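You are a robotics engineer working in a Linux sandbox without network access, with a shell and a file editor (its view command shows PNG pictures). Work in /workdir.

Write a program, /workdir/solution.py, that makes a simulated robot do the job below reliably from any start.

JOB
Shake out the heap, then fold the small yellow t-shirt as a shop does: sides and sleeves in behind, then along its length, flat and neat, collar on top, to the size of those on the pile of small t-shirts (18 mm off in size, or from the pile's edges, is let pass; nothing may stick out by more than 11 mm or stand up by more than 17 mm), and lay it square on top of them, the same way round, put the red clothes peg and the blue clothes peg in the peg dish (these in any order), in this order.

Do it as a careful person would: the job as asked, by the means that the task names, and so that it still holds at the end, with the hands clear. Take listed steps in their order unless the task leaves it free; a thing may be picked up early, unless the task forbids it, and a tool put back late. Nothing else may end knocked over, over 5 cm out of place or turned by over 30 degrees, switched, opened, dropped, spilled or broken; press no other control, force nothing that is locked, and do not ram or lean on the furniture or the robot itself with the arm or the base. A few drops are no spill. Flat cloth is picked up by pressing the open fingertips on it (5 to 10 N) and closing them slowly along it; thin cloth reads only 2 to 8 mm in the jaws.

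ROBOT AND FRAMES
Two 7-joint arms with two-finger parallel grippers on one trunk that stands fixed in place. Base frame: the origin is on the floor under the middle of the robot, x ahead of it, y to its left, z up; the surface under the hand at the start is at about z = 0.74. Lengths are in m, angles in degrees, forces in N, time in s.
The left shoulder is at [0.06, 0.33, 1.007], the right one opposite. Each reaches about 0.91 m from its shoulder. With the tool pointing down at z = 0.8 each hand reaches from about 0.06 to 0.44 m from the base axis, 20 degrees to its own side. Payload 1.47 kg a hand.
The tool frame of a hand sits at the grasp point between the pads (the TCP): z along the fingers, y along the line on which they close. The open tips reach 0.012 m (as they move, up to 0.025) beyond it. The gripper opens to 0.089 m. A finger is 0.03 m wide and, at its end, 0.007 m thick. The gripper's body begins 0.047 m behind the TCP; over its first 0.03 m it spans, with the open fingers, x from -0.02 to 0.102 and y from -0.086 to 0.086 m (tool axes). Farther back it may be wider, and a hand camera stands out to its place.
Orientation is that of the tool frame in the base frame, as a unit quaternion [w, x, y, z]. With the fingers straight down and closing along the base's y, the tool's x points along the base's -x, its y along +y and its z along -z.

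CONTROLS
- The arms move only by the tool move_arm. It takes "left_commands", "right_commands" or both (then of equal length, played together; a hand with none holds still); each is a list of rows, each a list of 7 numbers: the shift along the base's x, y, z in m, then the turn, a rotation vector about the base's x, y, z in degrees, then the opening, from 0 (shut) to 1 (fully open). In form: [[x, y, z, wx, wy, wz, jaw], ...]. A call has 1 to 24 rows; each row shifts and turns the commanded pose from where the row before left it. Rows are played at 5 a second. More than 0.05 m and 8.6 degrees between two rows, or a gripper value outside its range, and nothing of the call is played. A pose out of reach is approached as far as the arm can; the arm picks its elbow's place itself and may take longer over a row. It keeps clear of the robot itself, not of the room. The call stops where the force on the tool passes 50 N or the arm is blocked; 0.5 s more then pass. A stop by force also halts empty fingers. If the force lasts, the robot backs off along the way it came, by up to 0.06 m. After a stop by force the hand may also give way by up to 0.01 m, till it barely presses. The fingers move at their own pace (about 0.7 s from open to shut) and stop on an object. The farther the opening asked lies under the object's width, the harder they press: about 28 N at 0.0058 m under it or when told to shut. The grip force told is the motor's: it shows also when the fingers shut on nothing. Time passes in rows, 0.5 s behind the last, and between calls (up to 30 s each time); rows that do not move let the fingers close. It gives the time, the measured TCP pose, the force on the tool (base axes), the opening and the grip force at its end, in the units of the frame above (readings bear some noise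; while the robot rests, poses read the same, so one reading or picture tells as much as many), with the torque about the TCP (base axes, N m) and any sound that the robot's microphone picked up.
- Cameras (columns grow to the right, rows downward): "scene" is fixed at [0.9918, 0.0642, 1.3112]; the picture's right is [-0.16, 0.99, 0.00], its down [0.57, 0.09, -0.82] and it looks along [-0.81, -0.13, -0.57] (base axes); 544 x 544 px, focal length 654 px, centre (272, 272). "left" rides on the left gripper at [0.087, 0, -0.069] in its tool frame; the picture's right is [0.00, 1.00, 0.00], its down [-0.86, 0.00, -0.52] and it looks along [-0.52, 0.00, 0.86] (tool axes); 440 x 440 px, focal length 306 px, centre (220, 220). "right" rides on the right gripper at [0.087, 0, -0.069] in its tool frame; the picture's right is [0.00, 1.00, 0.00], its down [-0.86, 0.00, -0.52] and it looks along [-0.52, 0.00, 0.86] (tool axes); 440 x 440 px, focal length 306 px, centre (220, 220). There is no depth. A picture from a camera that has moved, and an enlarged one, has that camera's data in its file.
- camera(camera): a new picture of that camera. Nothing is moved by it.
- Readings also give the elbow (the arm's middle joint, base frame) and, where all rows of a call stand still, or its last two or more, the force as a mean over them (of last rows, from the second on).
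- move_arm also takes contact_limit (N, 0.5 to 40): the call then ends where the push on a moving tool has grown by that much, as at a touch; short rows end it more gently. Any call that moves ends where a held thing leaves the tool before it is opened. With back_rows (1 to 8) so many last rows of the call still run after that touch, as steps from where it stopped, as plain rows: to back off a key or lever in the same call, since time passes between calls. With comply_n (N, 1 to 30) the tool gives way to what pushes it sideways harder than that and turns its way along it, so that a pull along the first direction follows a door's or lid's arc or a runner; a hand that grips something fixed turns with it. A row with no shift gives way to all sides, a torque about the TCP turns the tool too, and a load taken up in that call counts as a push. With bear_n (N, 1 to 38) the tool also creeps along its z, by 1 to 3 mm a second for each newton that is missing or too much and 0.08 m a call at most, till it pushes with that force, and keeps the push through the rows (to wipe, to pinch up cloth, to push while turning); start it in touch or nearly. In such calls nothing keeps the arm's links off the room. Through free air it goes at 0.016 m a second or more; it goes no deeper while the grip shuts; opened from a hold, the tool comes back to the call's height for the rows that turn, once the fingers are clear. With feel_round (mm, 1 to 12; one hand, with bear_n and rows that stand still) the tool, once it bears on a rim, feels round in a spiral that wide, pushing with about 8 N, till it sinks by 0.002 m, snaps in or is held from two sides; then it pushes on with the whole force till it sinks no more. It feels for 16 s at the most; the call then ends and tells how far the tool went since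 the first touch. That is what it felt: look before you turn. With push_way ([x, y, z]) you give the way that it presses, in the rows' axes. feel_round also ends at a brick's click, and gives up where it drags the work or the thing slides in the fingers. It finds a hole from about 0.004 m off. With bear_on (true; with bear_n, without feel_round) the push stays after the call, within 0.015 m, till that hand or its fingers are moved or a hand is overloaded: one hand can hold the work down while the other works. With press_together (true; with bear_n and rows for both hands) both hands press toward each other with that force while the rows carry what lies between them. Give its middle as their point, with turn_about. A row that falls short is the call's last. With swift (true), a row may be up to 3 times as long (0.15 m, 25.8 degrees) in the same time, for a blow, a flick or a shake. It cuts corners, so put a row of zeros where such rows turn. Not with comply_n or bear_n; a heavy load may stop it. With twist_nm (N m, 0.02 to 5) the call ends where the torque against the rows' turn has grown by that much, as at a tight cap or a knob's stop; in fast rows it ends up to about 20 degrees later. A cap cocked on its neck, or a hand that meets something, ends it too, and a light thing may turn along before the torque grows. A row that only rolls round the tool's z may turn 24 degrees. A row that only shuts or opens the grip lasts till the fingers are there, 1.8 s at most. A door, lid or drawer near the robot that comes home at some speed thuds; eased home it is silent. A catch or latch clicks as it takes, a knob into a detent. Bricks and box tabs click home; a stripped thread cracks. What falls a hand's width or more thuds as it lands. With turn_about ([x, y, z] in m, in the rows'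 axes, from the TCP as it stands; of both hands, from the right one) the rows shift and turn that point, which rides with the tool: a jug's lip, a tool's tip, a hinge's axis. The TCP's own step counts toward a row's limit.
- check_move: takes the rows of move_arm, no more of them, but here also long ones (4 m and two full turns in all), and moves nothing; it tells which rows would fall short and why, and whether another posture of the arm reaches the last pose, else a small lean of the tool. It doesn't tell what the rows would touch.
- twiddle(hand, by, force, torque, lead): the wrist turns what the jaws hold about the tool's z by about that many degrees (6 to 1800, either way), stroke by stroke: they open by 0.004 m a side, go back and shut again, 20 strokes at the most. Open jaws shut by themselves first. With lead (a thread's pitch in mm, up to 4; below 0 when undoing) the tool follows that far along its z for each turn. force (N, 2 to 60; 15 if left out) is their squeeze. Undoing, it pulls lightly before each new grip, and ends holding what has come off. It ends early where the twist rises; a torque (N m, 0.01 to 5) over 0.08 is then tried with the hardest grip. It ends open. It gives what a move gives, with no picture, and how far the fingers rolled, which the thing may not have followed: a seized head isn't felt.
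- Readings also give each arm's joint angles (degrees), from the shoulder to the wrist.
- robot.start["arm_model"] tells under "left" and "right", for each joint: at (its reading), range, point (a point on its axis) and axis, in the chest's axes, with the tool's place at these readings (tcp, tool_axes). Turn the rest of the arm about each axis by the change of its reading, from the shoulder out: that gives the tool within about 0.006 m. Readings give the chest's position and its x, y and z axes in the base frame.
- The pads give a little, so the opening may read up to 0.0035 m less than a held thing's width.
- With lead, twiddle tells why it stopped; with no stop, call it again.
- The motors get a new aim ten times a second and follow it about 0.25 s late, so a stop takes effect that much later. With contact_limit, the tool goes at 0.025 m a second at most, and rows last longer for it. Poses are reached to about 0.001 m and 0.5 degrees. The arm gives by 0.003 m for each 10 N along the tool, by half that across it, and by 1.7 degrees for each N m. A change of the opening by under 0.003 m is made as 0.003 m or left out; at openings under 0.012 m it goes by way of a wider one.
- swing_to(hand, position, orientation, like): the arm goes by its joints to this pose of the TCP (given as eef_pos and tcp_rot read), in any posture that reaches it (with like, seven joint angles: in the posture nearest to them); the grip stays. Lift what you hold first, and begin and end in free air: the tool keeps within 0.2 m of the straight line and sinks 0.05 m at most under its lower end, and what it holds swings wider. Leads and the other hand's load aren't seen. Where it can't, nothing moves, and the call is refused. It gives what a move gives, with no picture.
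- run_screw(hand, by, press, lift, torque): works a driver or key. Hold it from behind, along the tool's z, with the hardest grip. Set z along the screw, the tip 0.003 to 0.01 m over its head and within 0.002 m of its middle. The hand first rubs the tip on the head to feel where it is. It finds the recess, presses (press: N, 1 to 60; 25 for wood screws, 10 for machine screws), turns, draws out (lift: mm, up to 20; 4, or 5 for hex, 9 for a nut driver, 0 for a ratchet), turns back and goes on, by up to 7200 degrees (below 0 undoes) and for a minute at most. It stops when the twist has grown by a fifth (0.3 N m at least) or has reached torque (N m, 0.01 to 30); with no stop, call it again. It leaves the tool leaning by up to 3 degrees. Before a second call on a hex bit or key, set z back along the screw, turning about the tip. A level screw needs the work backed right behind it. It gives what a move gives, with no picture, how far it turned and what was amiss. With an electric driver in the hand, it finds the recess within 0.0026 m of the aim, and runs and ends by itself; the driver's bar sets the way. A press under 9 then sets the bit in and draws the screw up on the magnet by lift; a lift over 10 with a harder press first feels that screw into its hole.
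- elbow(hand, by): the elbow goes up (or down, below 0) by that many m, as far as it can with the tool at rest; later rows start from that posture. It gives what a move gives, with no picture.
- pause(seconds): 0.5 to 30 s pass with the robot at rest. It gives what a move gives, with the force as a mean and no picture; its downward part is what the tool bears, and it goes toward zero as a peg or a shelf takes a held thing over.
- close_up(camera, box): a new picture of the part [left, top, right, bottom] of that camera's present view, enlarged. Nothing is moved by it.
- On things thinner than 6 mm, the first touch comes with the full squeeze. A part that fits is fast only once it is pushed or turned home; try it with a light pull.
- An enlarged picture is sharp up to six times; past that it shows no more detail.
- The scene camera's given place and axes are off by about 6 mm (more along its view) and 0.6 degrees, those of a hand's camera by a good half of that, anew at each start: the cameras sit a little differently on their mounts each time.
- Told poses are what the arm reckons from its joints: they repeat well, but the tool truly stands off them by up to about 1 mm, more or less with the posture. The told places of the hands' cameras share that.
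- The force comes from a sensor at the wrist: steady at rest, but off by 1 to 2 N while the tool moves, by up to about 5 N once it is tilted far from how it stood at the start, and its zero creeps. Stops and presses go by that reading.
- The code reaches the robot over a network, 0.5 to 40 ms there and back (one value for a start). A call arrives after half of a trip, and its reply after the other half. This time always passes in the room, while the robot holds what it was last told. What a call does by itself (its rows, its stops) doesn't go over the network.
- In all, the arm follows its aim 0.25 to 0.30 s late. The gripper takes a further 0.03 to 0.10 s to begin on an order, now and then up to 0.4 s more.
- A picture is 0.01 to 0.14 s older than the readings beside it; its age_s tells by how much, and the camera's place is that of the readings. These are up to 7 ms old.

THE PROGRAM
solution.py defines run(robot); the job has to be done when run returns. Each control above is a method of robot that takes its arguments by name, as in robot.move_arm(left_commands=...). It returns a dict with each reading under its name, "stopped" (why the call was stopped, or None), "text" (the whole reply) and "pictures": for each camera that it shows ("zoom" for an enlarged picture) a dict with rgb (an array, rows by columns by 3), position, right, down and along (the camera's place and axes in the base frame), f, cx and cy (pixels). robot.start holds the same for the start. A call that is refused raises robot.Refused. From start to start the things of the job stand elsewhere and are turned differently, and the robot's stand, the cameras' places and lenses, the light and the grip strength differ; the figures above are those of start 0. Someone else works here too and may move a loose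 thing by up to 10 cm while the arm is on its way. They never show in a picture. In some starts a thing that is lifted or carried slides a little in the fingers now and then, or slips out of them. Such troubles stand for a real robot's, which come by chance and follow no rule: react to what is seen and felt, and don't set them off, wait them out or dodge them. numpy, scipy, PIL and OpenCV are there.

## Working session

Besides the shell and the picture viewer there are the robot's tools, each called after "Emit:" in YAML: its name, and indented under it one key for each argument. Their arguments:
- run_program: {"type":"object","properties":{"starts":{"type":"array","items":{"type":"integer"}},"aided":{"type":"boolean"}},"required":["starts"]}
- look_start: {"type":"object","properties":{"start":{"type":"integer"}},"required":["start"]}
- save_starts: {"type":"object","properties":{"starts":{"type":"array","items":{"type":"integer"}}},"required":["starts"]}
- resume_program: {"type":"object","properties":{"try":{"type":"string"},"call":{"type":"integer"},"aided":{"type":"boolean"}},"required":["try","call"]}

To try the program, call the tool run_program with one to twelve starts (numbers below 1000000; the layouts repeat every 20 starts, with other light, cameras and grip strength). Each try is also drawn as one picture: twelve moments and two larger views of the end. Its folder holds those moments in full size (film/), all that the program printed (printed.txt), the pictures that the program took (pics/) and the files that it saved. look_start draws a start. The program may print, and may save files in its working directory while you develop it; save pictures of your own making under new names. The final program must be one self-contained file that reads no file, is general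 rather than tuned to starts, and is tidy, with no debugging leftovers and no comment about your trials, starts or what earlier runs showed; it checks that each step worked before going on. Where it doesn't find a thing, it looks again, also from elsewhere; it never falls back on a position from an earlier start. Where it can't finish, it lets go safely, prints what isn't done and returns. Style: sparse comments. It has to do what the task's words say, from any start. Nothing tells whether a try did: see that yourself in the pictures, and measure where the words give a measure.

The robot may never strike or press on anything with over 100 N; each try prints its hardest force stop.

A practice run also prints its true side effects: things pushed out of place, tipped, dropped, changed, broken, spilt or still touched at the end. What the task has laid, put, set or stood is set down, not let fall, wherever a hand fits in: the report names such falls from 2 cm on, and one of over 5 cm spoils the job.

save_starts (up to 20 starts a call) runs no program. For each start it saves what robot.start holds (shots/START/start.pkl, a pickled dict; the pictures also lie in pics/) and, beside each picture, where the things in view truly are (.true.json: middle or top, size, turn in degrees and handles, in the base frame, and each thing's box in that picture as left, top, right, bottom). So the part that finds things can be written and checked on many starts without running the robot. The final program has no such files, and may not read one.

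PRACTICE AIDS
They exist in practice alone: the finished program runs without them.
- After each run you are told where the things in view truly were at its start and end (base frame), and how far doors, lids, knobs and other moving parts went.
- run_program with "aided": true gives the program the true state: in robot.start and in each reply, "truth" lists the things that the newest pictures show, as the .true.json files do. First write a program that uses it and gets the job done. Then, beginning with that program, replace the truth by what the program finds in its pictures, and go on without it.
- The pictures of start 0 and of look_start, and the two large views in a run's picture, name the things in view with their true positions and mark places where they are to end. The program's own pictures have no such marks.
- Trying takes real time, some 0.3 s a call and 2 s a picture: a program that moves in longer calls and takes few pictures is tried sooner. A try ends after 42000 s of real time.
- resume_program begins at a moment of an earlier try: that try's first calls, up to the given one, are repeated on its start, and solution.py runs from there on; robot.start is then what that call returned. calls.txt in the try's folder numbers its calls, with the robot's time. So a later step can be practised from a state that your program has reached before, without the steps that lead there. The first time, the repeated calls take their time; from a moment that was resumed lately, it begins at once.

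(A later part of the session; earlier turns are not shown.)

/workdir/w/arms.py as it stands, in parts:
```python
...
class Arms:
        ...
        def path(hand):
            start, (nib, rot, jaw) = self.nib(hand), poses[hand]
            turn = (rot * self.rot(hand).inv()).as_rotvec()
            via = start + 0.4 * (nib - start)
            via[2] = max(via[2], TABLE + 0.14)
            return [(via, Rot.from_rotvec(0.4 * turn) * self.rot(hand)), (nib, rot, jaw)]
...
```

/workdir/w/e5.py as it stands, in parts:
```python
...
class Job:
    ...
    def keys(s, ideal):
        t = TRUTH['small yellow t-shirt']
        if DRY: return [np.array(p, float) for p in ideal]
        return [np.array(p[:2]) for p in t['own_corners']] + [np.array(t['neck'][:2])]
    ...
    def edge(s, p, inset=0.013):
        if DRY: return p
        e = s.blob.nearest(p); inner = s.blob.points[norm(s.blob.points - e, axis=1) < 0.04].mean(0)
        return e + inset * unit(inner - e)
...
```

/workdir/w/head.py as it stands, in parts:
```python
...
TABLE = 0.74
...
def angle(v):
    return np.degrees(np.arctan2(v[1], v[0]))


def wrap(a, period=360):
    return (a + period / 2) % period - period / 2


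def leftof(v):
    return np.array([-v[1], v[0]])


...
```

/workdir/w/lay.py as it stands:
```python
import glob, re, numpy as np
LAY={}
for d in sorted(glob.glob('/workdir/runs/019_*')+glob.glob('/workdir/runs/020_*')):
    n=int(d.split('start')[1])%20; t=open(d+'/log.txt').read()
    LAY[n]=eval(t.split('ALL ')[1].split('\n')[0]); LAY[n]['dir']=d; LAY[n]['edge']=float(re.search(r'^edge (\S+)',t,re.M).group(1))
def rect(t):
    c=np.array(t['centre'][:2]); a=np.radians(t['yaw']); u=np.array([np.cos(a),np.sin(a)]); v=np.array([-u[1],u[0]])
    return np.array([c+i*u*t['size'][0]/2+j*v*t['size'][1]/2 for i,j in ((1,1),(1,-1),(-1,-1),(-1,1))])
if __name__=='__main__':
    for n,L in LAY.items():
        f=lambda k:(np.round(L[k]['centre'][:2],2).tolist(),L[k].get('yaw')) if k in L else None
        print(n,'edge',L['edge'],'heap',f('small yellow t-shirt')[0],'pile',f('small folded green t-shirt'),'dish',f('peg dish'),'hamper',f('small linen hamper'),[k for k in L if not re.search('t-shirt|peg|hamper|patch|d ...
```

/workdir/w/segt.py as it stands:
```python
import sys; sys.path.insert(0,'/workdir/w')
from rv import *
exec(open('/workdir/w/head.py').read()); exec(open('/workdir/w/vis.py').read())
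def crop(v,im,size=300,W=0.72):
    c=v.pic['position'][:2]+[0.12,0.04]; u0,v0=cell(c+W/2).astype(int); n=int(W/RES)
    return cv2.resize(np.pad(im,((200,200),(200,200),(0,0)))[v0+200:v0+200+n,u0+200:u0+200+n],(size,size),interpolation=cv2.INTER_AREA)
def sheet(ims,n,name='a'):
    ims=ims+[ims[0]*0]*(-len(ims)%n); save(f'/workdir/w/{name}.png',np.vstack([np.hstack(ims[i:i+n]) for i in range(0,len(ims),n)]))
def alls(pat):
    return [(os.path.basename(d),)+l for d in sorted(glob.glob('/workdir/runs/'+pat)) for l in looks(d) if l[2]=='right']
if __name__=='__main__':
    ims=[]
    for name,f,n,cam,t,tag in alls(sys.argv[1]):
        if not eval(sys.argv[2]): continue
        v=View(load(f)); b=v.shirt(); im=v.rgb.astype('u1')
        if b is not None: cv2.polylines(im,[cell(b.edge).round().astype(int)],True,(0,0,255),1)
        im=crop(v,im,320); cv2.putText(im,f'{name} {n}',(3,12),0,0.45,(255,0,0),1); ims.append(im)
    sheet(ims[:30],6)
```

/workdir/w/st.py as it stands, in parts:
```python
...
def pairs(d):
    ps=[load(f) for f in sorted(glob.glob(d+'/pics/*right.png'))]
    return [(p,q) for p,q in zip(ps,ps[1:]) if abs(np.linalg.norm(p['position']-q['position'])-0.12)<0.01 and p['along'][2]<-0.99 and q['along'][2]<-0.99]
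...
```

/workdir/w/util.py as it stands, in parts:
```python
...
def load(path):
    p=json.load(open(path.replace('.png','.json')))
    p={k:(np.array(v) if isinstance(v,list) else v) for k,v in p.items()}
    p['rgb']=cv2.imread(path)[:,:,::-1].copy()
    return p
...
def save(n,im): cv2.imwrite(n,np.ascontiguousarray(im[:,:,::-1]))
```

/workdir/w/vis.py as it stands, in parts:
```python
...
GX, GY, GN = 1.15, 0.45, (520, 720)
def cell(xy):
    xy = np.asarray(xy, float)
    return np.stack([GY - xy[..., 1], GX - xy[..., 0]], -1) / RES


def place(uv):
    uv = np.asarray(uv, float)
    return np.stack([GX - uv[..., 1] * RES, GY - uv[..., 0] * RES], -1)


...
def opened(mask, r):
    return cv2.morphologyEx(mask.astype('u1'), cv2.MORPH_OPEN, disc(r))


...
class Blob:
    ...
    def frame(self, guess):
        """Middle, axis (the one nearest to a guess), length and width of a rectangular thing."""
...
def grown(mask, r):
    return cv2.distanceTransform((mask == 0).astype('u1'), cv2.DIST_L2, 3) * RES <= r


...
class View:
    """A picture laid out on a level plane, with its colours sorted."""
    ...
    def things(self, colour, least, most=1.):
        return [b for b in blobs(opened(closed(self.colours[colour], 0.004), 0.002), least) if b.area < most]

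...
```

View /workdir/w/a.png

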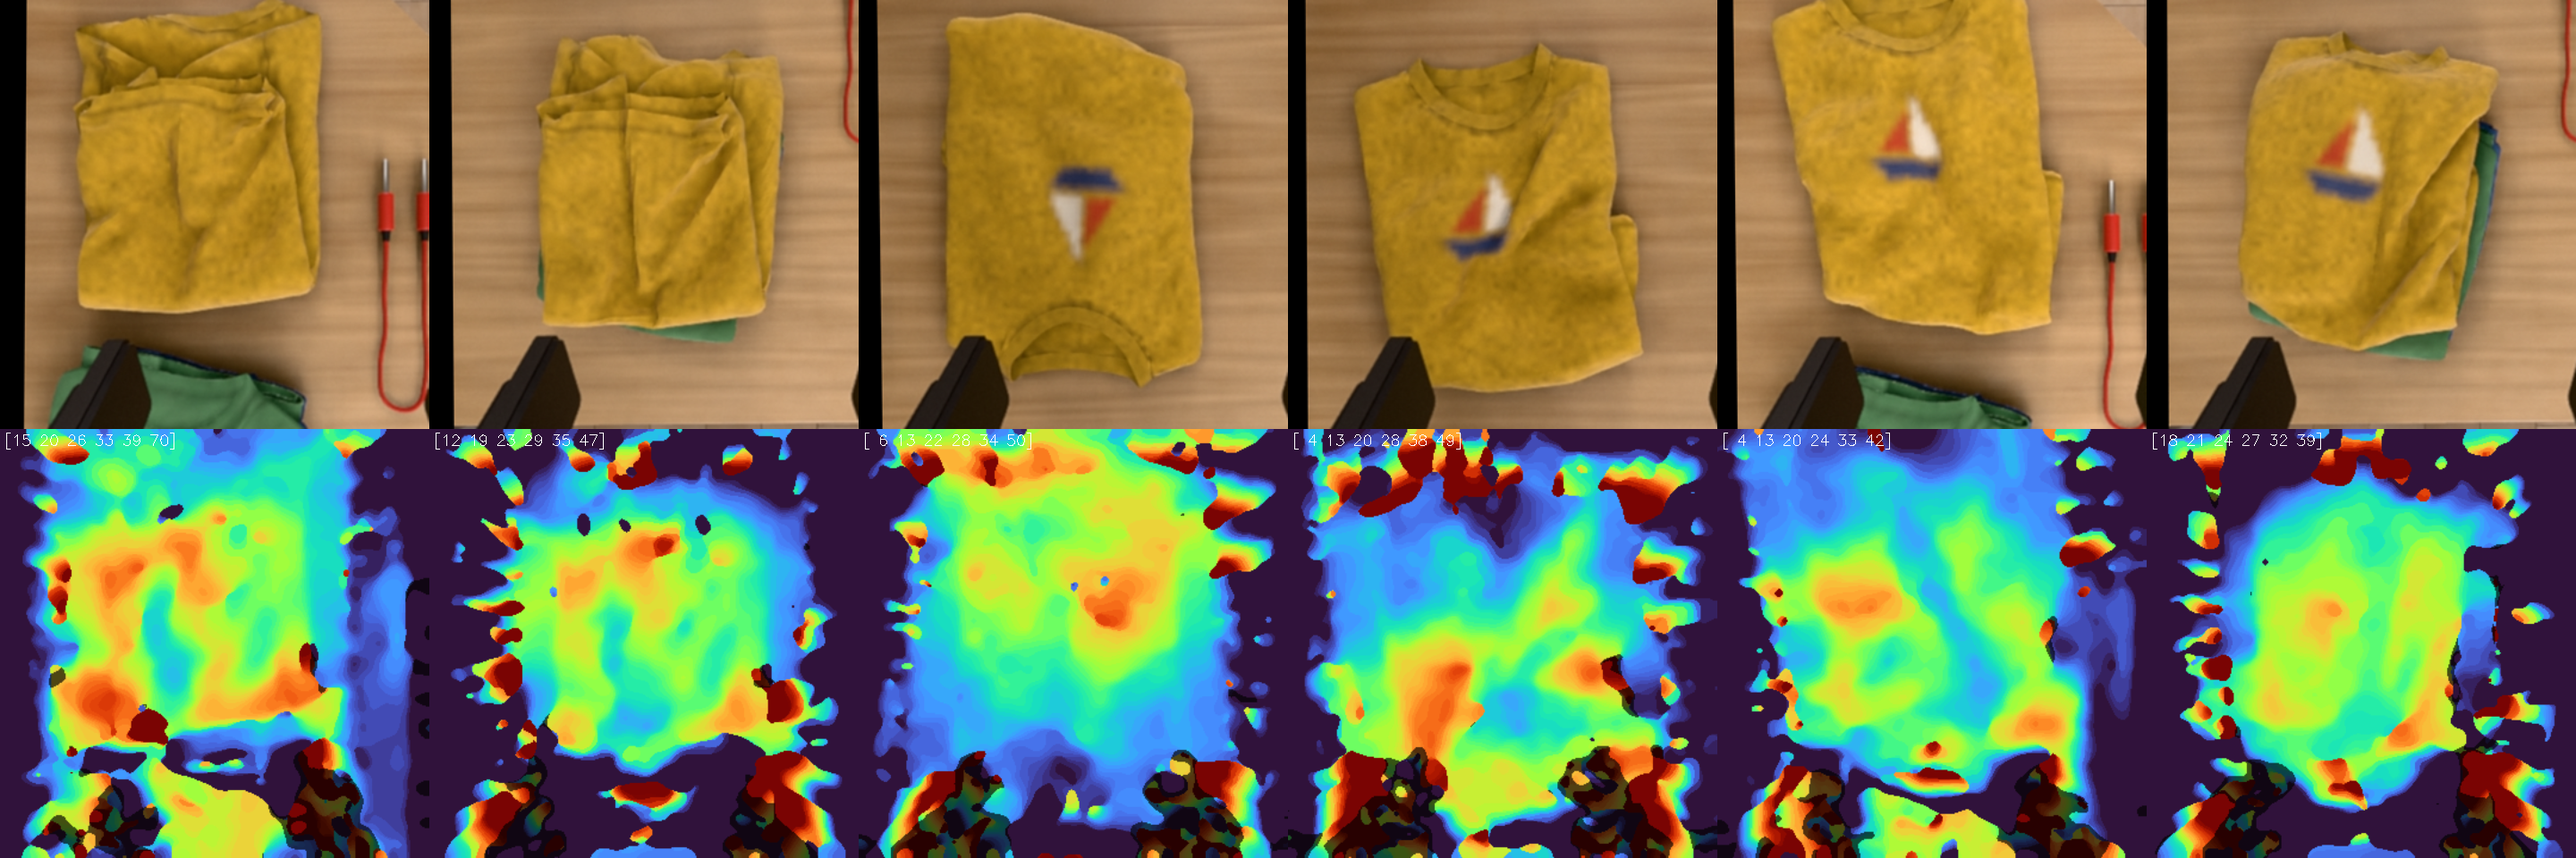

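```bash
cd /workdir; stat -c '%y %n' runs/019_start200/* runs/020_start210/* | cut -c12-19,36-; tail -3 runs/019_start200/log.txt | cut -c1-100; nproc; free -g | head -2; cut -c1-260 runs/017_start2/log.txt | head -24; cat w/mock3.py w/mock.py w/fake.py
```

```text
00:00:00 runs/019_start200/calls.txt
01:51:29 runs/019_start200/film
00:00:00 runs/019_start200/film.png
01:51:15 runs/019_start200/log.txt
01:51:15 runs/019_start200/pics
01:49:52 runs/019_start200/printed.txt
01:49:51 runs/019_start200/solution.py
00:00:00 runs/020_start210/calls.txt
01:55:32 runs/020_start210/film
00:00:00 runs/020_start210/film.png
01:55:19 runs/020_start210/log.txt
01:55:19 runs/020_start210/pics
01:54:08 runs/020_start210/printed.txt
01:54:08 runs/020_start210/solution.py
#17 look right peek.look
   truth {'centre': [0.487, -0.196, 0.776], 'corners': [[0.601, -0.257, 0.742], [0.463, -0.101, 0.74
ALL {'small yellow t-shirt': {'name': 'small yellow t-shirt', 'centre': [0.487, -0.196, 0.776], 'cor
2
               total        used        free      shared  buff/cache   available
Mem:               3           0           3           0           0           3
#1 look start
   truth {'centre': [0.629, -0.204, 0.753], 'corners': [[0.765, -0.315, 0.748], [0.757, -0.116, 0.755], [0.508, -0.111, 0.759], [0.532, -0.309, 0.754]], 'top_z': 0.781, 'own_corners': [[0.688, -0.193, 0.754], [0.679, -0.157, 0.759], [0.691, -0.116, 0.757], [0.
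clock 1798503678.4407809
#2 [146.4s/10] run r:[ 0.498 -0.3    0.975] F[ 0.2  0.4 -0.1] w0.0443 J[ -4  -6   8 123   1  63  83] l:[ 0.5   -0.079  0.993] F[ 0.  -0.1 -0.1] w0.0441 J[-92 -47 107  76  44  88  79] 
     > stops so far: 1
#3 [147.7s/14] flip.pinch l:[ 0.515 -0.142  0.836] F[ 0.  -0.5  0.1] w0.0397 J[-98 -65 113  71  58  78 110] r:[ 0.515 -0.285  0.836] F[0.3 0.4 0.3] w0.0397 J[ -3   9   8 129  -2  42  97] 
     > stops so far: 1
#4 [148.9s/39] flip.pinch l:[ 0.517 -0.142  0.771] F[0.6 0.2 6.9] w0.0403 J[-98 -70 116  73  62  72 109] r:[ 0.519 -0.287  0.771] F[ 1.6 -0.4  8.2] w0.0407 J[ -2  18   7 132  -5  30  99] 
     > stops so far: 1
#5 [151.4s/136] flip.pinch l:[ 0.515 -0.141  0.781] F[ 0.4 -0.2 -0.4] w0.0076 J[-97 -69 116  73  62  73 109] r:[ 0.515 -0.286  0.781] F[0.3 0.3 0.1] w0.0036 J[ -2  16   7 132  -4  32  98] 
     > stops so far: 1
#6 [154.4s/236] flip.<lambda>.carry l:[ 0.413 -0.142  1.039] F[ 0.2 -0.2 -0.6] w0.0076 J[-82 -47 100  72  47  96 119] r:[ 0.415 -0.286  1.038] F[ 0.   0.4 -0.3] w0.0036 J[ -2 -24   7 128   3  75  94] 
     > stops so far: 1
#7 look scene
   truth {'centre': [0.415, -0.206, 0.896], 'corners': [[0.459, -0.28, 0.85], [0.462, -0.101, 0.88], [0.403, -0.109, 0.861], [0.378, -0.32, 0.767]], 'top_z': 1.035, 'own_corners': [[0.425, -0.23, 0.821], [0.431, -0.128, 0.853], [0.43, -0.116, 0.818], [0.426, -
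#8 [157.7s/340] flip.<lambda>.carry l:[ 0.699 -0.137  0.781] F[-0.1 -0.6  1.3] w0.0071 J[-116  -78  122   56   74   47   98] r:[ 0.707 -0.285  0.782] F[-0.4 -0.2  0.6] w0.0036 J[ 0 47  5 79 -4 54 97] 
     > stops so far: 1
#9 [159.2s/383] flip.release l:[ 0.73  -0.135  0.849] F[ 0.7 -0.3 -1.5] w0.026 J[-126  -78  118   40   70   57  106] r:[ 0.738 -0.286  0.853] F[ 0.  -0.3 -0.6] w0.0265 J[ 1 50  5 62 -4 68 96] 
     > stops so far: 1
#10 [161.4s/398] run l:[0.559 0.129 1.026] F[0.4 0.4 0.6] w0.0888 J[-102  -27  109   91   26   81  -16] 
     > stops so far: 1
#11 [163.0s/402] stereo r:[ 0.512 -0.273  0.967] F[-0.4  0.4  0.8] w0.0888 J[  4 -20   4 150  -9  18  15] 
     > stops so far: 1
#12 look right
import sys, os, json, numpy as np, cv2
sys.path.insert(0,'/workdir/w')
from mock import *
from util import project
class Free:
    def __init__(s,k): s.k=k; s.at=k.at; s.p,s.R,s.P,s.A=k.fk(k.at)
    def fk(s,q): return s.p,s.R,s.P,s.A
    def ik(s,p,R,q,n=0): s.p,s.R=p,R; return np.radians([20,0,0,90,0,90,0]),0
class Mock3(Mock):
    def gap(s): return 1
    def __init__(s,i):
        Mock.__init__(s,i); s.k={h:Free(k) for h,k in s.k.items()}; s.things={}
        for cam in ('scene','left','right'):
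            for t in json.load(open(f'/workdir/shots/{i}/pics/000_{cam}.true.json'))['things']:
                if 'centre' in t: s.things[t['name']]=t
        s.start['truth']=[]; s.heap=np.array(s.things['small yellow t-shirt']['centre'])
        if 'small folded green t-shirt' not in s.things: s.things['small folded green t-shirt']=dict(centre=list(s.heap+[0,-0.35,0]),size=[.215,.244,.021],yaw=-85)
    def move_arm(s,**k):
        f=sys._getframe(1); names={}
        while f: names[f.f_code.co_name]=f.f_locals; f=f.f_back
        if 'nudge_pile' in names and 'back' in names['nudge_pile']:
            L=names['nudge_pile']; t=s.things['small folded green t-shirt']; t['centre'][:2]=list(np.array(t['centre'][:2])+L['by']*L['u'])
        if 'put_peg' in names and 'move' not in names and 'jaw' in names['put_peg'] and 'goal' in names['put_peg']:
            L=names['put_peg']; s.things[L['colour']+' clothes peg']['centre'][:2]=list(L['goal']); s.things[L['colour']+' clothes peg']['yaw']=sol.angle(L['u'])
        r=Mock.move_arm(s,**k)
        if 'put_peg' in names: r['left_width']=max(r['left_width'],0.016)
        return r
    def camera(s,camera):
        r=s.reply(); p,R,_,_=s.k[camera].fk(s.q[camera])
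        pic=dict(position=p+R@[0.087,0,-0.069],right=R@[0,1,0],down=R@[-0.855,0,-0.519],along=R@[-0.519,0,0.855],f=306,cx=220,cy=220)
        im=np.zeros((440,440,3),'u1'); im[:]=(120,100,90)
        def poly(P,c):
            uv,z=project(pic,P)
            if (z>0.01).all(): cv2.fillPoly(im,[np.round((uv-0.5)*16).astype('i4')],c,cv2.LINE_AA,4)
        e=s.heap[0]-0.24
        for x in np.arange(e,1.3,0.2):
            for y in np.arange(-1.2,0.8,0.2): poly([[x,y,.74],[x+.21,y,.74],[x+.21,y+.21,.74],[x,y+.21,.74]],(185,140,98))
        for n,c,z in (('small folded green t-shirt',(70,120,85),.781),('peg dish',(20,90,95),.768),('red clothes peg',(170,30,25),.75),('blue clothes peg',(25,60,160),.75)):
            t=s.things.get(n)
            if not t: continue
            a=np.radians(t['yaw']); u=np.array([np.cos(a),np.sin(a)]); v=np.array([-u[1],u[0]])
            poly([[*(t['centre'][:2]+i*u*t['size'][0]/2+j*v*t['size'][1]/2),z] for i,j in ((1,1),(1,-1),(-1,-1),(-1,1))],c)
        if sol.SH['poly'] is None: poly([[*(s.heap[:2]+0.1*np.array([np.cos(t),np.sin(t)])),0.75] for t in np.arange(0,6.28,0.5)],(190,145,25))
        pic['rgb']=im; r['pictures']={camera:pic}; return r
os.makedirs('/tmp/m'+sys.argv[1],exist_ok=True); os.chdir('/tmp/m'+sys.argv[1]); sys.path.insert(0,'/workdir')
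import solution as sol
sol.run(Mock3(int(sys.argv[1])))
import sys, pickle, json, numpy as np
sys.path.insert(0,'/workdir/w')
from kin import Kin
from scipy.spatial.transform import Rotation as Rot
class Refused(Exception): pass
class Mock:
    Refused=Refused
    def __init__(s,i):
        s.start=pickle.load(open(f'/workdir/shots/{i}/start.pkl','rb'))
        s.start['truth']=json.load(open(f'/workdir/shots/{i}/pics/000_right.true.json'))['things']
        s.k={h:Kin(s.start['arm_model'][h]) for h in ('left','right')}
        s.q={h:s.k[h].at.copy() for h in s.k}; s.t=0; s.w={h:0.089 for h in s.k}
    def reply(s,text=''):
        r=dict(s.start); r['text']=text; r['time_s']=s.t
        for h in s.k:
            p,R,Pt,_=s.k[h].fk(s.q[h])
            r[h+'_eef_pos']=list(p); r[h+'_tcp_rot']=list(np.roll(Rot.from_matrix(R).as_quat(),1))
            r[h+'_joint angles']=list(np.degrees(s.q[h])); r[h+'_elbow']=list(Pt[3]); r[h+'_width']=round(s.w[h],4)
        return r
    def gap(s):
        L={}
        for h in s.k:
            p,R,Pt,_=s.k[h].fk(s.q[h]); z=R[:,2]
            ch=[p-0.05*z,p-0.247*z,Pt[5],Pt[3]]
            L[h]=np.vstack([np.linspace(a,b,8) for a,b in zip(ch,ch[1:])]+[p+R@[0.087,0,-0.069]])
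        return np.linalg.norm(L['left'][:,None]-L['right'][None],axis=2).min()
    def move_arm(s,left_commands=None,right_commands=None,swift=False,**kw):
        text=''
        if left_commands and right_commands: assert len(left_commands)==len(right_commands)
        for h,rows in (('left',left_commands),('right',right_commands)):
            if not rows: continue
            assert 1<=len(rows)<=24; n=len(rows)
            p,R,_,_=s.k[h].fk(s.q[h])
            for i,r in enumerate(rows):
                m=3 if swift else 1
                assert np.linalg.norm(r[:3])<=0.05*m and np.linalg.norm(r[3:6])<=8.6*m and 0<=r[6]<=1,r
                p=p+r[:3]; R=Rot.from_rotvec(r[3:6],degrees=True).as_matrix()@R
                s.q[h],e=s.k[h].ik(p,R,s.q[h]); s.w[h]=max(0.004,r[6]*0.089)
                if e>0.004: text+=f'{h} short row {i} {e:.3f}; '
        s.t+=0.2*n+0.5
        if s.gap()<0.17: text+=f'gap {s.gap():.3f}'
        return s.reply(text)
    def swing_to(s,hand,position,orientation,like=None):
        q,e=s.k[hand].ik(np.array(position),Rot.from_quat(np.roll(orientation,-1)).as_matrix(),np.radians(like),200)
        s.q[hand]=q; s.t+=3
        return s.reply(f'swing err {e:.4f}' if e>0.002 else '')
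    def camera(s,camera): return s.reply()
    def close_up(s,camera,box): r=s.reply(); r['pictures']={'zoom':r['pictures'][camera]}; return r
    def check_move(s,**k): return {'text':'ok'}
    def pause(s,seconds): s.t+=seconds; return s.reply()
if __name__=='__main__':
    import os; os.chdir('/tmp'); sys.path.insert(0,'/workdir')
    import solution
    solution.run(Mock(int(sys.argv[1])))
SH = {'poly': None}
def flat_poly(o, u, k=1.):
    h = [(0, .1725), (.27, .1725), (.262, .215), (.345, .25), (.43, .16), (.46, .06)]
    return np.array([o + k * a * u + b * leftof(u) for a, b in h + [(a, -b) for a, b in h[::-1]]])
def rect(c, u, L, W):
    SH['rect'] = np.array(c), u, L, W
    SH['poly'] = np.array([c + a * L / 2 * u + b * W / 2 * leftof(u) for a, b in ((1, 1), (1, -1), (-1, -1), (-1, 1))])
real_shirt = View.shirt
def fake_shirt(self):
    if SH['poly'] is None: return real_shirt(self)
    m = cv2.fillPoly(np.zeros(GN, 'u1'), [cell(SH['poly']).round().astype('i4')], 1) & self.seen
    return next(iter(blobs(m, 0.004)), None)
View.shirt = fake_shirt
real_motif = View.motif
View.motif = lambda s: real_motif(s) & (SH['poly'] is None)
real_holding = Arms.holding
Arms.holding = lambda s, hs: list(hs) if SH['poly'] is not None else real_holding(s, hs)
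real_release = Arms.release
def fake_release(s, hands, away=np.zeros(2)):
    f = sys._getframe(1); L = f.f_locals; name = f.f_code.co_name
    mid = np.mean([s.nib(h)[:2] for h in hands], 0)
    if SH['poly'] is None: pass
    elif name == 'trail':
        SH['poly'] = np.array([mid + a * LINE + b * leftof(LINE) for a, b in ((-.01, 0), (.1, .06), (.4, .08), (.48, 0), (.4, -.08), (.1, -.06))])
    elif name == 'spread':
        if L['drag'][0] > 0: SH['poly'] = flat_poly(mid - 0.29 * L['drag'], L['drag'], 0.93)
        else: SH['poly'] = flat_poly(mid + 0.01 * L['drag'], -L['drag'])
    elif name == 'fold_side' and 'paths' in L:
        P = SH['poly'] - L['origin']; a, b = P @ L['u'], P @ L['v']
        SH['poly'] = L['origin'] + a[:, None] * L['u'] + (np.minimum(b, L['self'].crease(a)) + L['pull'])[:, None] * L['v']
    elif name == 'fold_length':
        rect(L['origin'] + (L['fold'] - L['back'] + 0.115) * L['u'], L['u'], 0.23, 0.215)
    elif name == 'turn_over':
        rect(mid - 0.11 * L['u'], -L['u'], 0.245, 0.215)
    elif name == 'stack':
        rect(L['self'].pile, L['pu'], 0.245, 0.215)
    real_release(s, hands, away)
Arms.release = fake_release
real_slide = Job.slide
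def slide(s, middle, heading, stops):
    real_slide(s, middle, heading, stops)
    c, u, L, W = SH['rect']; rect(stops[-1][0], way(angle(u) + stops[-1][1]), L, W)
Job.slide = slide
real_survey = Job.survey
def survey(s):
    real_survey(s); a = s.arms; c = s.shirt.centre
    if not OFFLINE:
        for k in range(3):
            xy, out = s.shirt.inside(s.shirt.flap(), 0.023 + 0.008 * k); xy = s.free(xy)
            if a.pinch({'right': (xy, natural('right', xy, angle(out)))}, 0.045): break
        a.carry({'right': [at(xy, 0.2)]}, 0.1); a.grip['right'] = -40, 0
        a.carry({'right': [at([0.5, -0.5], 0.62), at([0.2, -1.1], 0.6)]}, 0.1)
        a.play({'right': [[0, 0, 0, 0, 0, 0, 1]] * 4})
    SH['poly'] = np.array([c + 0.1 * way(t) for t in range(0, 360, 30)])
    s.home()
Job.survey = survey
OFFLINE = 'mock' in sys.modules or 'mock3' in sys.argv[0]
```

```bash
cd /workdir; cat > /tmp/t.py <<'E'
import sys,time; sys.path.insert(0,'/workdir/w')
from segt import *
from lay import *
XY = place(np.dstack(np.meshgrid(np.arange(GN[1]), np.arange(GN[0]))))
def laid(pic, image, height):
    ray = np.dstack([XY, np.full(GN, TABLE + height)]) - pic['position']
    depth = np.maximum(ray @ pic['along'], 1e-3)
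    u = pic['cx'] + pic['f'] * (ray @ pic['right']) / depth - 0.5
    v = pic['cy'] + pic['f'] * (ray @ pic['down']) / depth - 0.5
    return cv2.remap(image, u.astype('f4'), v.astype('f4'), cv2.INTER_LINEAR)
def tall(pics):
    grain=[]
    for p in pics:
        g=np.log(np.asarray(p['rgb'],'f4')[...,1:].mean(2)+8)
        g=cv2.GaussianBlur(g,(0,0),1.)-cv2.GaussianBlur(g,(0,0),3)
        g[330:]=0
        grain.append(g)
    hs=np.arange(-0.01,0.15,0.005); S=[]
    G=lambda x:cv2.GaussianBlur(x,(0,0),6)
    for h in hs:
        a,b=(laid(p,g,h) for p,g in zip(pics,grain))
        S.append(G(a*b)/(G(a*a+b*b)/2+2e-5))
    S=np.array(S)
    return hs,S
ims=[]
for n,L in LAY.items():
    fs=sorted(glob.glob(L['dir']+'/pics/*right.png'))[1:]; ps=[load(f) for f in fs]
    i=next(i for i in range(len(ps)-1) if norm(ps[i+1]['position'][:2]-ps[i]['position'][:2]-[0.08,0.09])<0.01)
    t=time.time(); hs,S=tall(ps[i:i+2]); t=time.time()-t
    np.save(f'/tmp/S{n}.npy',S.astype('f2'))
    H=hs[S.argmax(0)]; Q=S.max(0)
    im=cv2.applyColorMap(np.clip(H/0.14*255,0,255).astype('u1'),cv2.COLORMAP_TURBO)[...,::-1].copy(); im[Q<0.55]=(90,90,90)
    if 'small linen hamper' in L: cv2.polylines(im,[cell(rect(L['small linen hamper'])).round().astype(int)],True,(255,255,255),1)
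    im=np.ascontiguousarray(im[40:400,40:400]); cv2.putText(im,str(n),(10,25),0,0.7,(255,255,255),2); ims.append(im)
print(t); sheet(ims,5)
E
rm -f w/a.png; python3 /tmp/t.py
```

```text
0.7878391742706299
```

View /workdir/w/a.png

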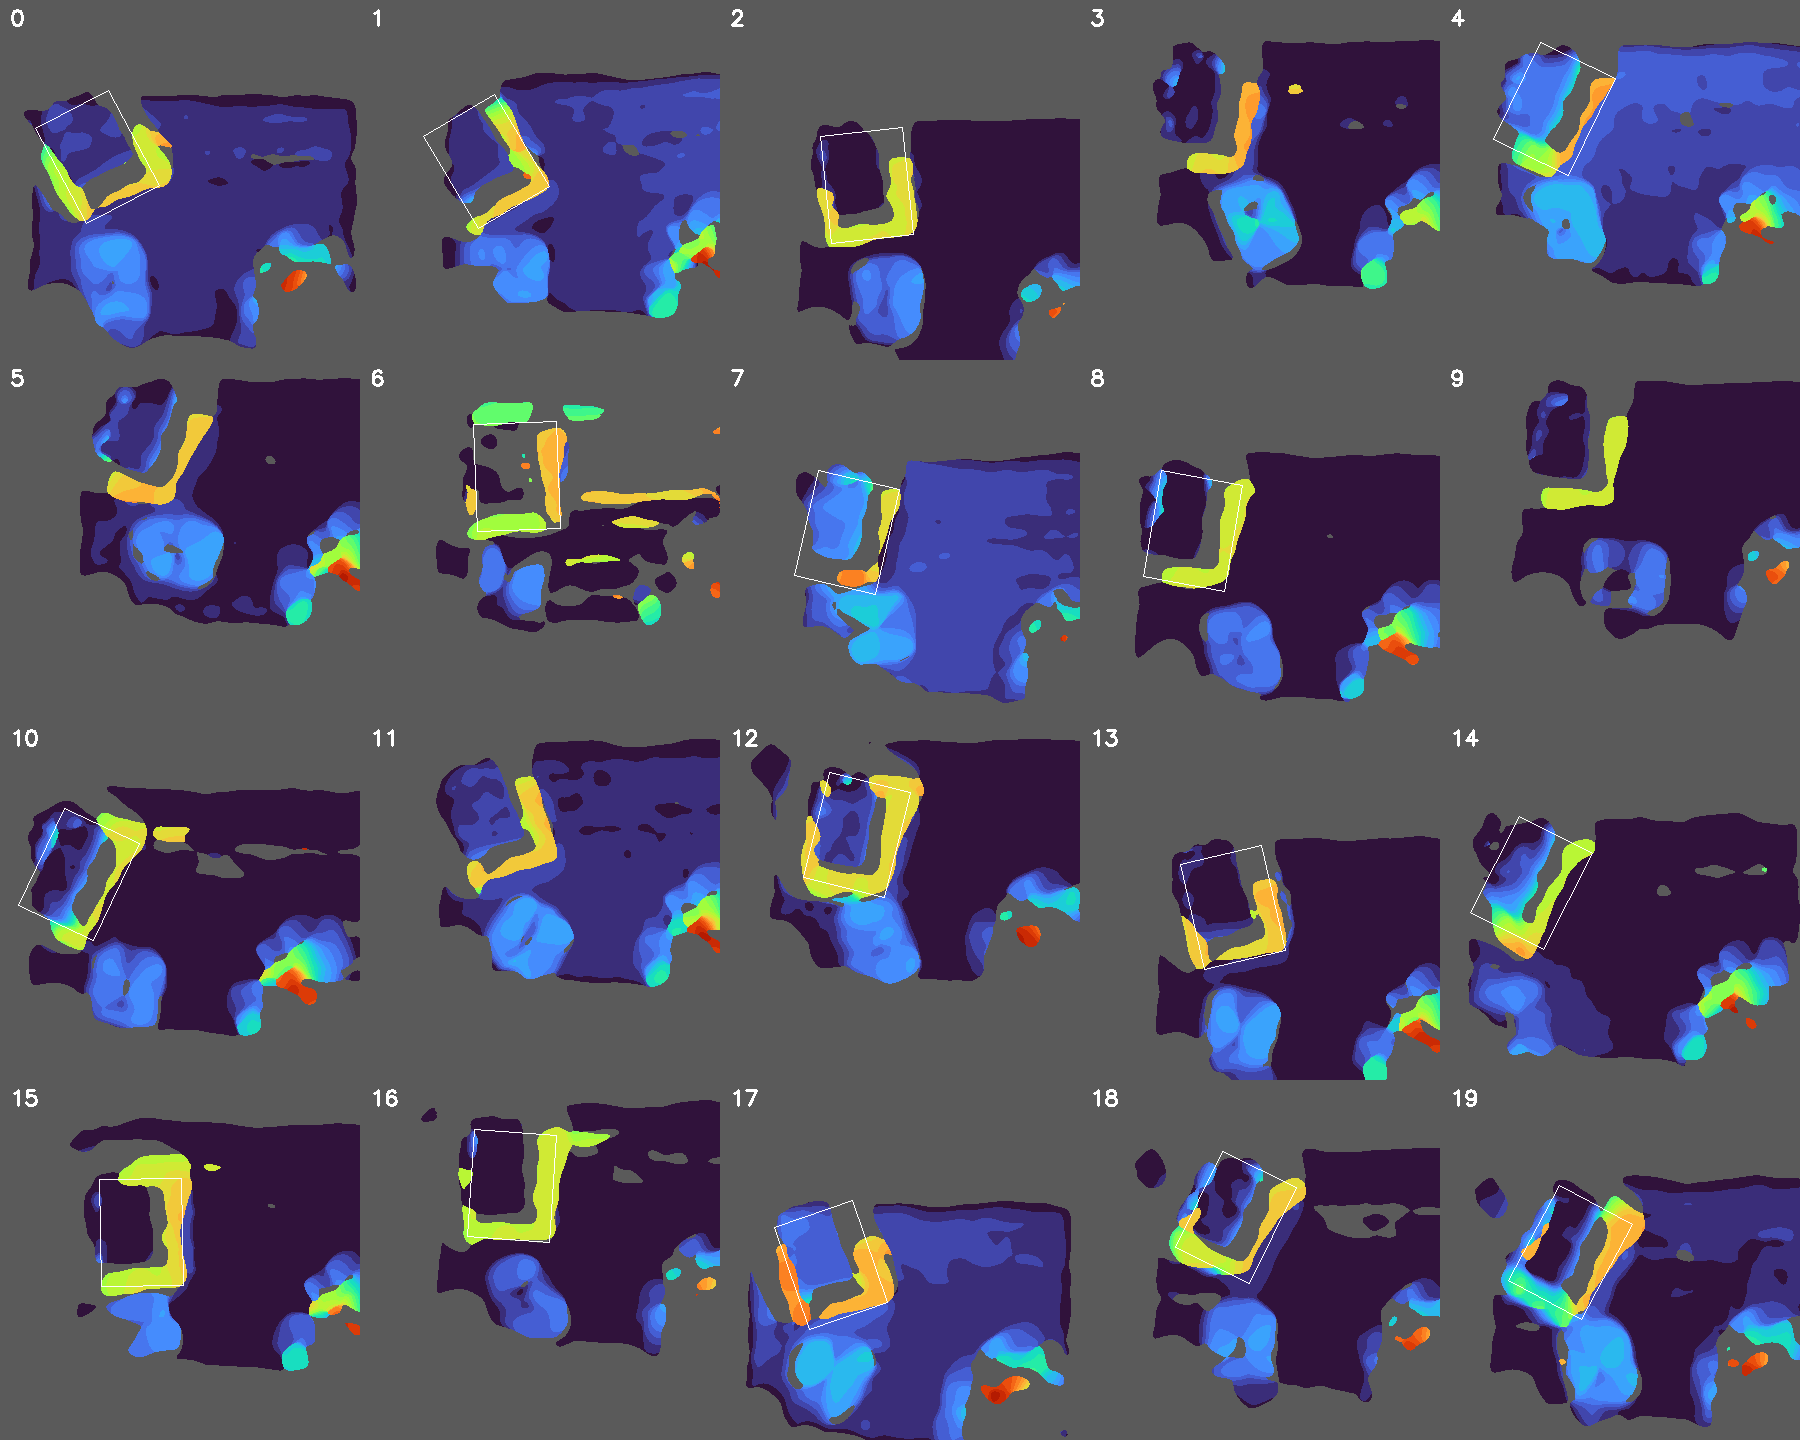

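```bash
cd /workdir; cat > /tmp/t.py <<'E'
import sys,time; sys.path.insert(0,'/workdir/w')
from segt import *
from lay import *
XY = place(np.dstack(np.meshgrid(np.arange(GN[1]), np.arange(GN[0]))))
def laid(pic, image, height):
    ray = np.dstack([XY, np.full(GN, TABLE + height)]) - pic['position']
    depth = np.maximum(ray @ pic['along'], 1e-3)
    u = pic['cx'] + pic['f'] * (ray @ pic['right']) / depth - 0.5
    v = pic['cy'] + pic['f'] * (ray @ pic['down']) / depth - 0.5
    return cv2.remap(image, u.astype('f4'), v.astype('f4'), cv2.INTER_LINEAR)
def tall(pics):
    grain=[]
    for p in pics:
        g=np.log(np.asarray(p['rgb'],'f4')[...,1:].mean(2)+8)
        g=cv2.GaussianBlur(g,(0,0),1.)-cv2.GaussianBlur(g,(0,0),3)
        g[330:]=0
        grain.append(g)
    hs=np.arange(-0.03,0.13,0.004); S=[]
    G=lambda x:cv2.GaussianBlur(x,(0,0),6)
    for h in hs:
        a,b=(laid(p,g,h) for p,g in zip(pics,grain))
        S.append(G(a*b)/(G(a*a+b*b)/2+2e-5))
    S=np.array(S)
    return hs,S
ims=[]; R=[]
for n,L in LAY.items():
    fs=sorted(glob.glob(L['dir']+'/pics/*right.png'))[1:]; ps=[load(f) for f in fs]
    i=next(i for i in range(len(ps)-1) if norm(ps[i+1]['position'][:2]-ps[i]['position'][:2]-[0.08,0.09])<0.01)
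    hs,S=tall(ps[i:i+2])
    H=hs[S.argmax(0)]; Q=S.max(0)
    v=View(ps[i]); m=(Q>0.55)&v.wood&(H<0.035); med=np.median(H[m]); lev=H[m&(abs(H-med)<0.007)].mean()
    t=opened((Q>0.55)&(H>lev+0.055)&~grown(v.sure,0.04),0.006)
    im=v.rgb.astype('u1'); im[t>0]=(255,0,0)
    if 'small linen hamper' in L: cv2.polylines(im,[cell(rect(L['small linen hamper'])).round().astype(int)],True,(255,255,255),1)
    im=cv2.resize(im[40:400,40:400],(280,280)); cv2.putText(im,str(n),(10,25),0,0.7,(255,255,255),2); ims.append(im)
    g=L['small folded green t-shirt']; row=[n,lev]
    for d in (0,lev):
        b=View(ps[-3],0.037+d).things('green',0.01)[0]; c,u,l,w=b.frame(0)
        row+=[*(c-g['centre'][:2]),l,w,np.ptp(b.edge@u),np.ptp(b.edge@leftof(u))]
    R.append(row+[wrap(angle(u)-g['yaw'],90)/1000])
R=np.array(R); np.set_printoptions(suppress=True,linewidth=200,precision=1); print(R[:,1:]*1000); print(R[:,1:].mean(0)*1000); print(R[:,1:].std(0)*1000)
sheet(ims,5)
E
rm -f w/a.png; python3 /tmp/t.py
```

```text
[[  5.1  -0.2  -4.4 218.5 197.8 227.6 203.2   0.3  -3.8 217.1 195.1 223.8 201.2  -1.8]
 [  6.8  -3.4  -8.1 223.9 201.5 231.1 207.   -3.6  -7.  220.2 197.9 227.  203.   -0.7]
 [ -8.9  -0.8   1.1 218.5 196.3 226.1 202.3  -0.8   0.7 223.4 201.3 230.4 206.9  -0.3]
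 [ -1.2   2.2  -0.7 222.9 200.8 230.2 207.4   2.9  -0.7 224.5 200.8 230.3 207.7  -0. ]
 [ 10.1   5.5   0.5 224.3 201.6 232.3 207.3   4.9   1.  218.6 196.3 226.  202.2  -0.3]
 [ -0.8  -2.   -1.9 224.9 201.1 233.5 207.   -1.9  -2.2 224.9 201.8 233.6 208.2   0. ]
 [-28.7  -2.8   3.4 225.1 201.8 232.3 208.   -1.3   2.  240.8 216.9 249.7 223.2  -0.5]
 [  8.8   3.4  -2.8 224.3 201.8 231.3 207.2   3.1  -2.6 219.8 197.5 227.1 202.8  -1. ]
 [ -7.3  -1.   -4.1 219.7 196.7 226.  202.   -0.7  -4.2 223.1 200.8 230.6 205.7  -0.5]
 [ -8.7  -3.5  -1.7 218.9 196.1 224.9 200.9  -3.1  -1.8 223.5 200.5 230.7 205.7  -0.8]
 [ -4.9  -2.4  -2.6 221.2 199.5 229.  204.9  -2.2  -3.1 224.6 202.3 231.9 207.1  -1. ]
 [  3.3  -1.1  -2.5 225.6 202.3 232.1 207.2  -1.7  -2.4 223.3 200.3 230.2 205.8  -1.1]
 [ -1.   -1.5   0.9 223.2 199.8 229.9 204.5  -1.8   0.7 223.7 200.1 230.6 205.   -0.8]
 [ -5.3  -2.9   1.3 223.7 199.8 230.8 206.8  -2.6   0.9 226.5 203.3 233.8 208.9   0. ]
 [ -5.8  -1.4   0.8 228.8 206.1 236.3 211.9  -1.    1.4 232.6 209.7 239.6 214.8  -1.1]
 [ -6.4  -1.7   0.  221.3 198.1 227.7 203.2  -1.4  -0.7 224.7 201.3 231.3 206.7  -0.6]
 [-15.   -3.5  -2.2 222.  199.4 228.5 204.6  -2.8  -3.1 230.2 206.9 237.3 212.2  -0.7]
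 [  6.3  -2.4   4.6 222.6 199.8 228.4 204.7  -2.3   5.  218.6 196.7 226.1 201.6  -0.9]
 [ -3.1   0.1   5.  219.8 198.  227.7 204.7   0.    4.5 222.5 199.5 230.9 205.4  -0.6]
 [  2.6  -0.6  -1.8 222.5 199.8 229.9 204.7  -1.2  -1.7 221.3 198.5 227.7 203.1  -0.9]]
[ -2.7  -1.   -0.8 222.6 199.9 229.8 205.5  -0.9  -0.9 224.2 201.4 231.4 206.9  -0.7]
[8.8 2.3 3.1 2.6 2.3 2.7 2.5 2.1 2.9 5.2 4.9 5.6 5.  0.4]
```

View /workdir/w/a.png

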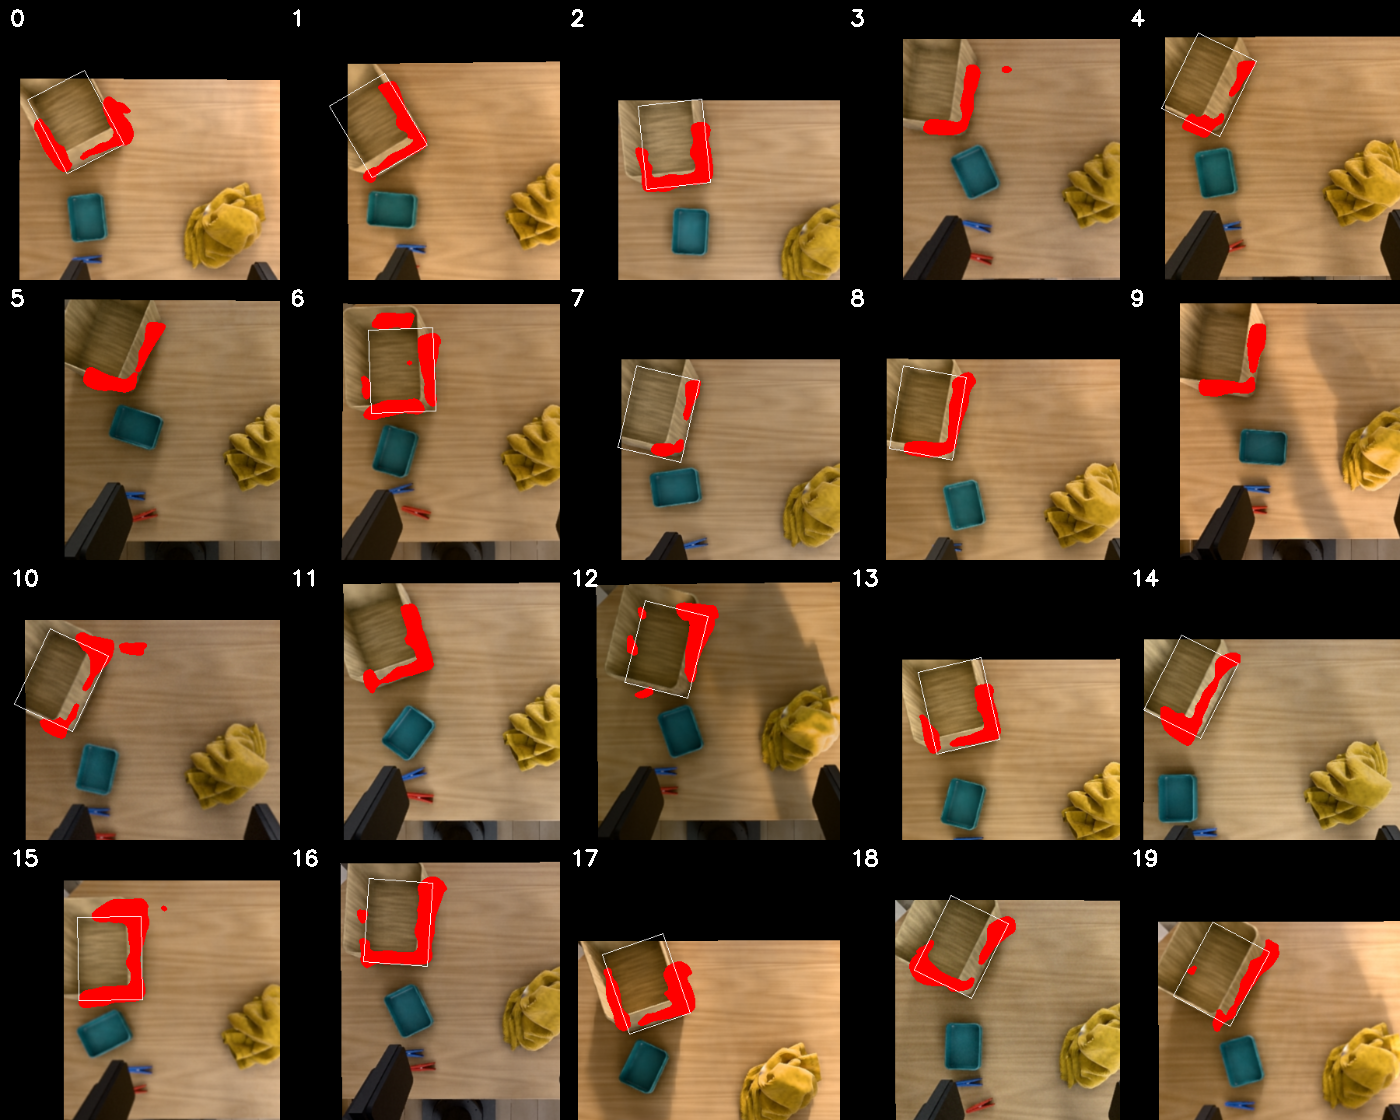

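```bash
cd /workdir; cat runs/018_*/log.txt runs/008_*/log.txt | grep '^     >' | sed -E 's/[-0-9.]+/N/g' | cut -c1-230 | sort | uniq -c | sort -rn | head -20; python3 - <<'E'
import pickle,numpy as np
s=pickle.load(open('shots/0/start.pkl','rb')); print(s.keys()); print(s['stopped'])
for h in ('left','right'): print(np.array(s['arm_model'][h]['range']).tolist())
E
grep -h -A3 "fold_length" runs/018_start116/log.txt | cut -c1-250 | head -30
```

```text
    126      > the left forearm leant on something, up to N N
     91      > stops so far: N, the hardest at N N
     89      > stops so far: N
     86      > stopped in row N (left hand): the arm was blocked (forearm on something outside); the commanded pose is now the measured one
     66      > hardest press of base, trunk or arm so far: N N
     39      > stopped in row N (left hand): the force on the tool changed by as much as was asked; the commanded pose now lies on the row's line, as far along as the tool got
     29      > left hand out of reach, approached as far as the arm can: row N (row N: the arm is stretched; short by N m and N degrees)
     19      > right hand out of reach, approached as far as the arm can: row N (row N: the arm is stretched; short by N m and N degrees)
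     12      > left hand out of reach, approached as far as the arm can: row N (row N: the arm would meet the other arm; short by N m and N degrees)
      8      > stopped in row N (right hand): the held thing left the tool; the commanded pose is now the measured one
      8      > stopped in row N (left hand): the arm was blocked; the commanded pose is now the measured one
      7      > stopped in row N (right hand): the force on the tool changed by as much as was asked; the commanded pose now lies on the row's line, as far along as the tool got
      6      > stopped in row N (right hand): the force on the tool passed its limit at N N (the readings are from after the stop) (hand on the other arm); the commanded pose is now the measured one
      6      > right hand out of reach, approached as far as the arm can: row N (row N: the arm would meet the other arm; short by N m and N degrees)
      5      > stopped in row N (right hand): the force on the tool passed its limit at N N (the readings are from after the stop); the commanded pose is now the measured one
      4      > the left upper arm leant on something, up to N N
      4      > stopped in row N (left hand): the force on the tool passed its limit at N N (the readings are from after the stop); the commanded pose is now the measured one
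      4      > stopped in row N (left hand): the force on the tool passed its limit at N N (the readings are from after the stop) (hand on the other arm); the commanded pose is now the measured one
      3      > stopped in row N (left hand): the arm was blocked (upper arm on something outside); the commanded pose is now the measured one
      3      > stopped in row N (left hand): the arm was blocked (hand on the other arm); the commanded pose is now the measured one
dict_keys(['stopped', 'text', 'time_s', 'left_eef_pos', 'left_tcp_rot', 'left_force', 'left_ft_torque', 'left_width', 'left_gripper_force', 'left_joint angles', 'left_elbow', 'right_eef_pos', 'right_tcp_rot', 'right_force', 'right_ft_torque', 'right_width', 'right_gripper_force', 'right_joint angles', 'right_elbow', 'chest position', 'chest axes', 'pictures', 'arm_model'])
None
[[-175.0, 175.0], [-116.0, 118.0], [-175.0, 175.0], [-3.0, 181.0], [-175.0, 175.0], [-95.0, 178.0], [-175.0, 175.0]]
[[-175.0, 175.0], [-116.0, 118.0], [-175.0, 175.0], [-3.0, 181.0], [-175.0, 175.0], [-95.0, 178.0], [-175.0, 175.0]]
#86 [158.1s/1394] fold_length.pinch_end.pinch.travel l:[ 0.443 -0.145  0.84 ] F[-0.4 -0.3  0. ] w0.0396 J[  8  32  42 117  18  16 -67] r:[ 0.436 -0.299  0.836] F[-0.3  0.1 -0.4] w0.0403 J[ 16  -5 -11 146  -2  39  98]
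#87 [160.2s/1400] fold_length.pinch_end.pinch l:[ 0.442 -0.145  0.769] F[-0.1 -0.3  0.2] w0.0396 J[ 11  42  39 116  16   8 -70] r:[ 0.436 -0.299  0.767] F[-0.3  0.2  0. ] w0.0403 J[ 15   7 -10 148   3  25  94]
#88 [162.8s/1409] fold_length.pinch_end.pinch l:[ 0.441 -0.144  0.782] F[-0.1 -0.1  0. ] w0.0 J[ 10  40  40 117  16  10 -69] r:[ 0.435 -0.299  0.78 ] F[-0.2  0.1 -0.4] w0.0 J[ 16   4 -11 148   2  27  95]
  back 0.16 0.2526
#89 [168.3s/1429] fold_length.carry l:[ 0.744 -0.15   0.786] F[ 0.  -0.6 -0.9] w0.0 J[  -1   98   75   61   -7    4 -125] r:[ 0.752 -0.308  0.799] F[-0.3  0.7 -0.6] w0.0 J[  8  54 -11  64  11  59  88]
     > the left forearm leant on something, up to 40 N
     > stopped in row 24 (left hand): the arm was blocked (forearm on something outside); the commanded pose is now the measured one
#90 [170.2s/1436] fold_length.fake_release.release l:[ 0.775 -0.152  0.856] F[-0.1 -0.4 -0.6] w0.0267 J[   4   91   72   52   -6   11 -117] r:[ 0.783 -0.309  0.87 ] F[-0.3  0.2 -0.2] w0.0267 J[  5  63 -11  37  10  78  90]
     > the left forearm leant on something, up to 6 N
#91 [173.2s/1446] fold_length.home.travel l:[0.559 0.135 1.044] F[ 0.  -0.4  0.1] w0.0888 J[ 30  12 -10  90   2  78   0] r:[ 0.465 -0.324  1.26 ] F[-0.5 -0.4  0.3] w0.0888 J[ 21 -34 -11 111 -13  70  11]
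#92 look right fold_length.home.look
   truth {'centre': [0.185, -1.129, 0.023], 'corners': [[0.292, -1.061, 0.001], [0.172, -0.984, 0.016], [0.076, -1.21, 0.007], [0.282, -1.249, 0.006]], 'top_z': 0.076, 'own_corners': [[0.262, -1.223, 0.002], [0.136, -1.16, 0.024], [0.213, -1.037, 0.0
strip [ 0.521 -0.231] -1.7255 0.2313 [-2.    -2.    -2.     0.15   0.214  0.216  0.214  0.214  0.216  0.216  0.214  0.216  0.216  0.216  0.216  0.216 -2.    -2.    -2.    -2.   ]
#93 [174.7s/1451] packet.find.peek.travel r:[ 0.578 -0.235  1.047] F[-0.4 -0.6  0. ] w0.0888 J[ 21 -11  -8 128 -14  34  21]
```

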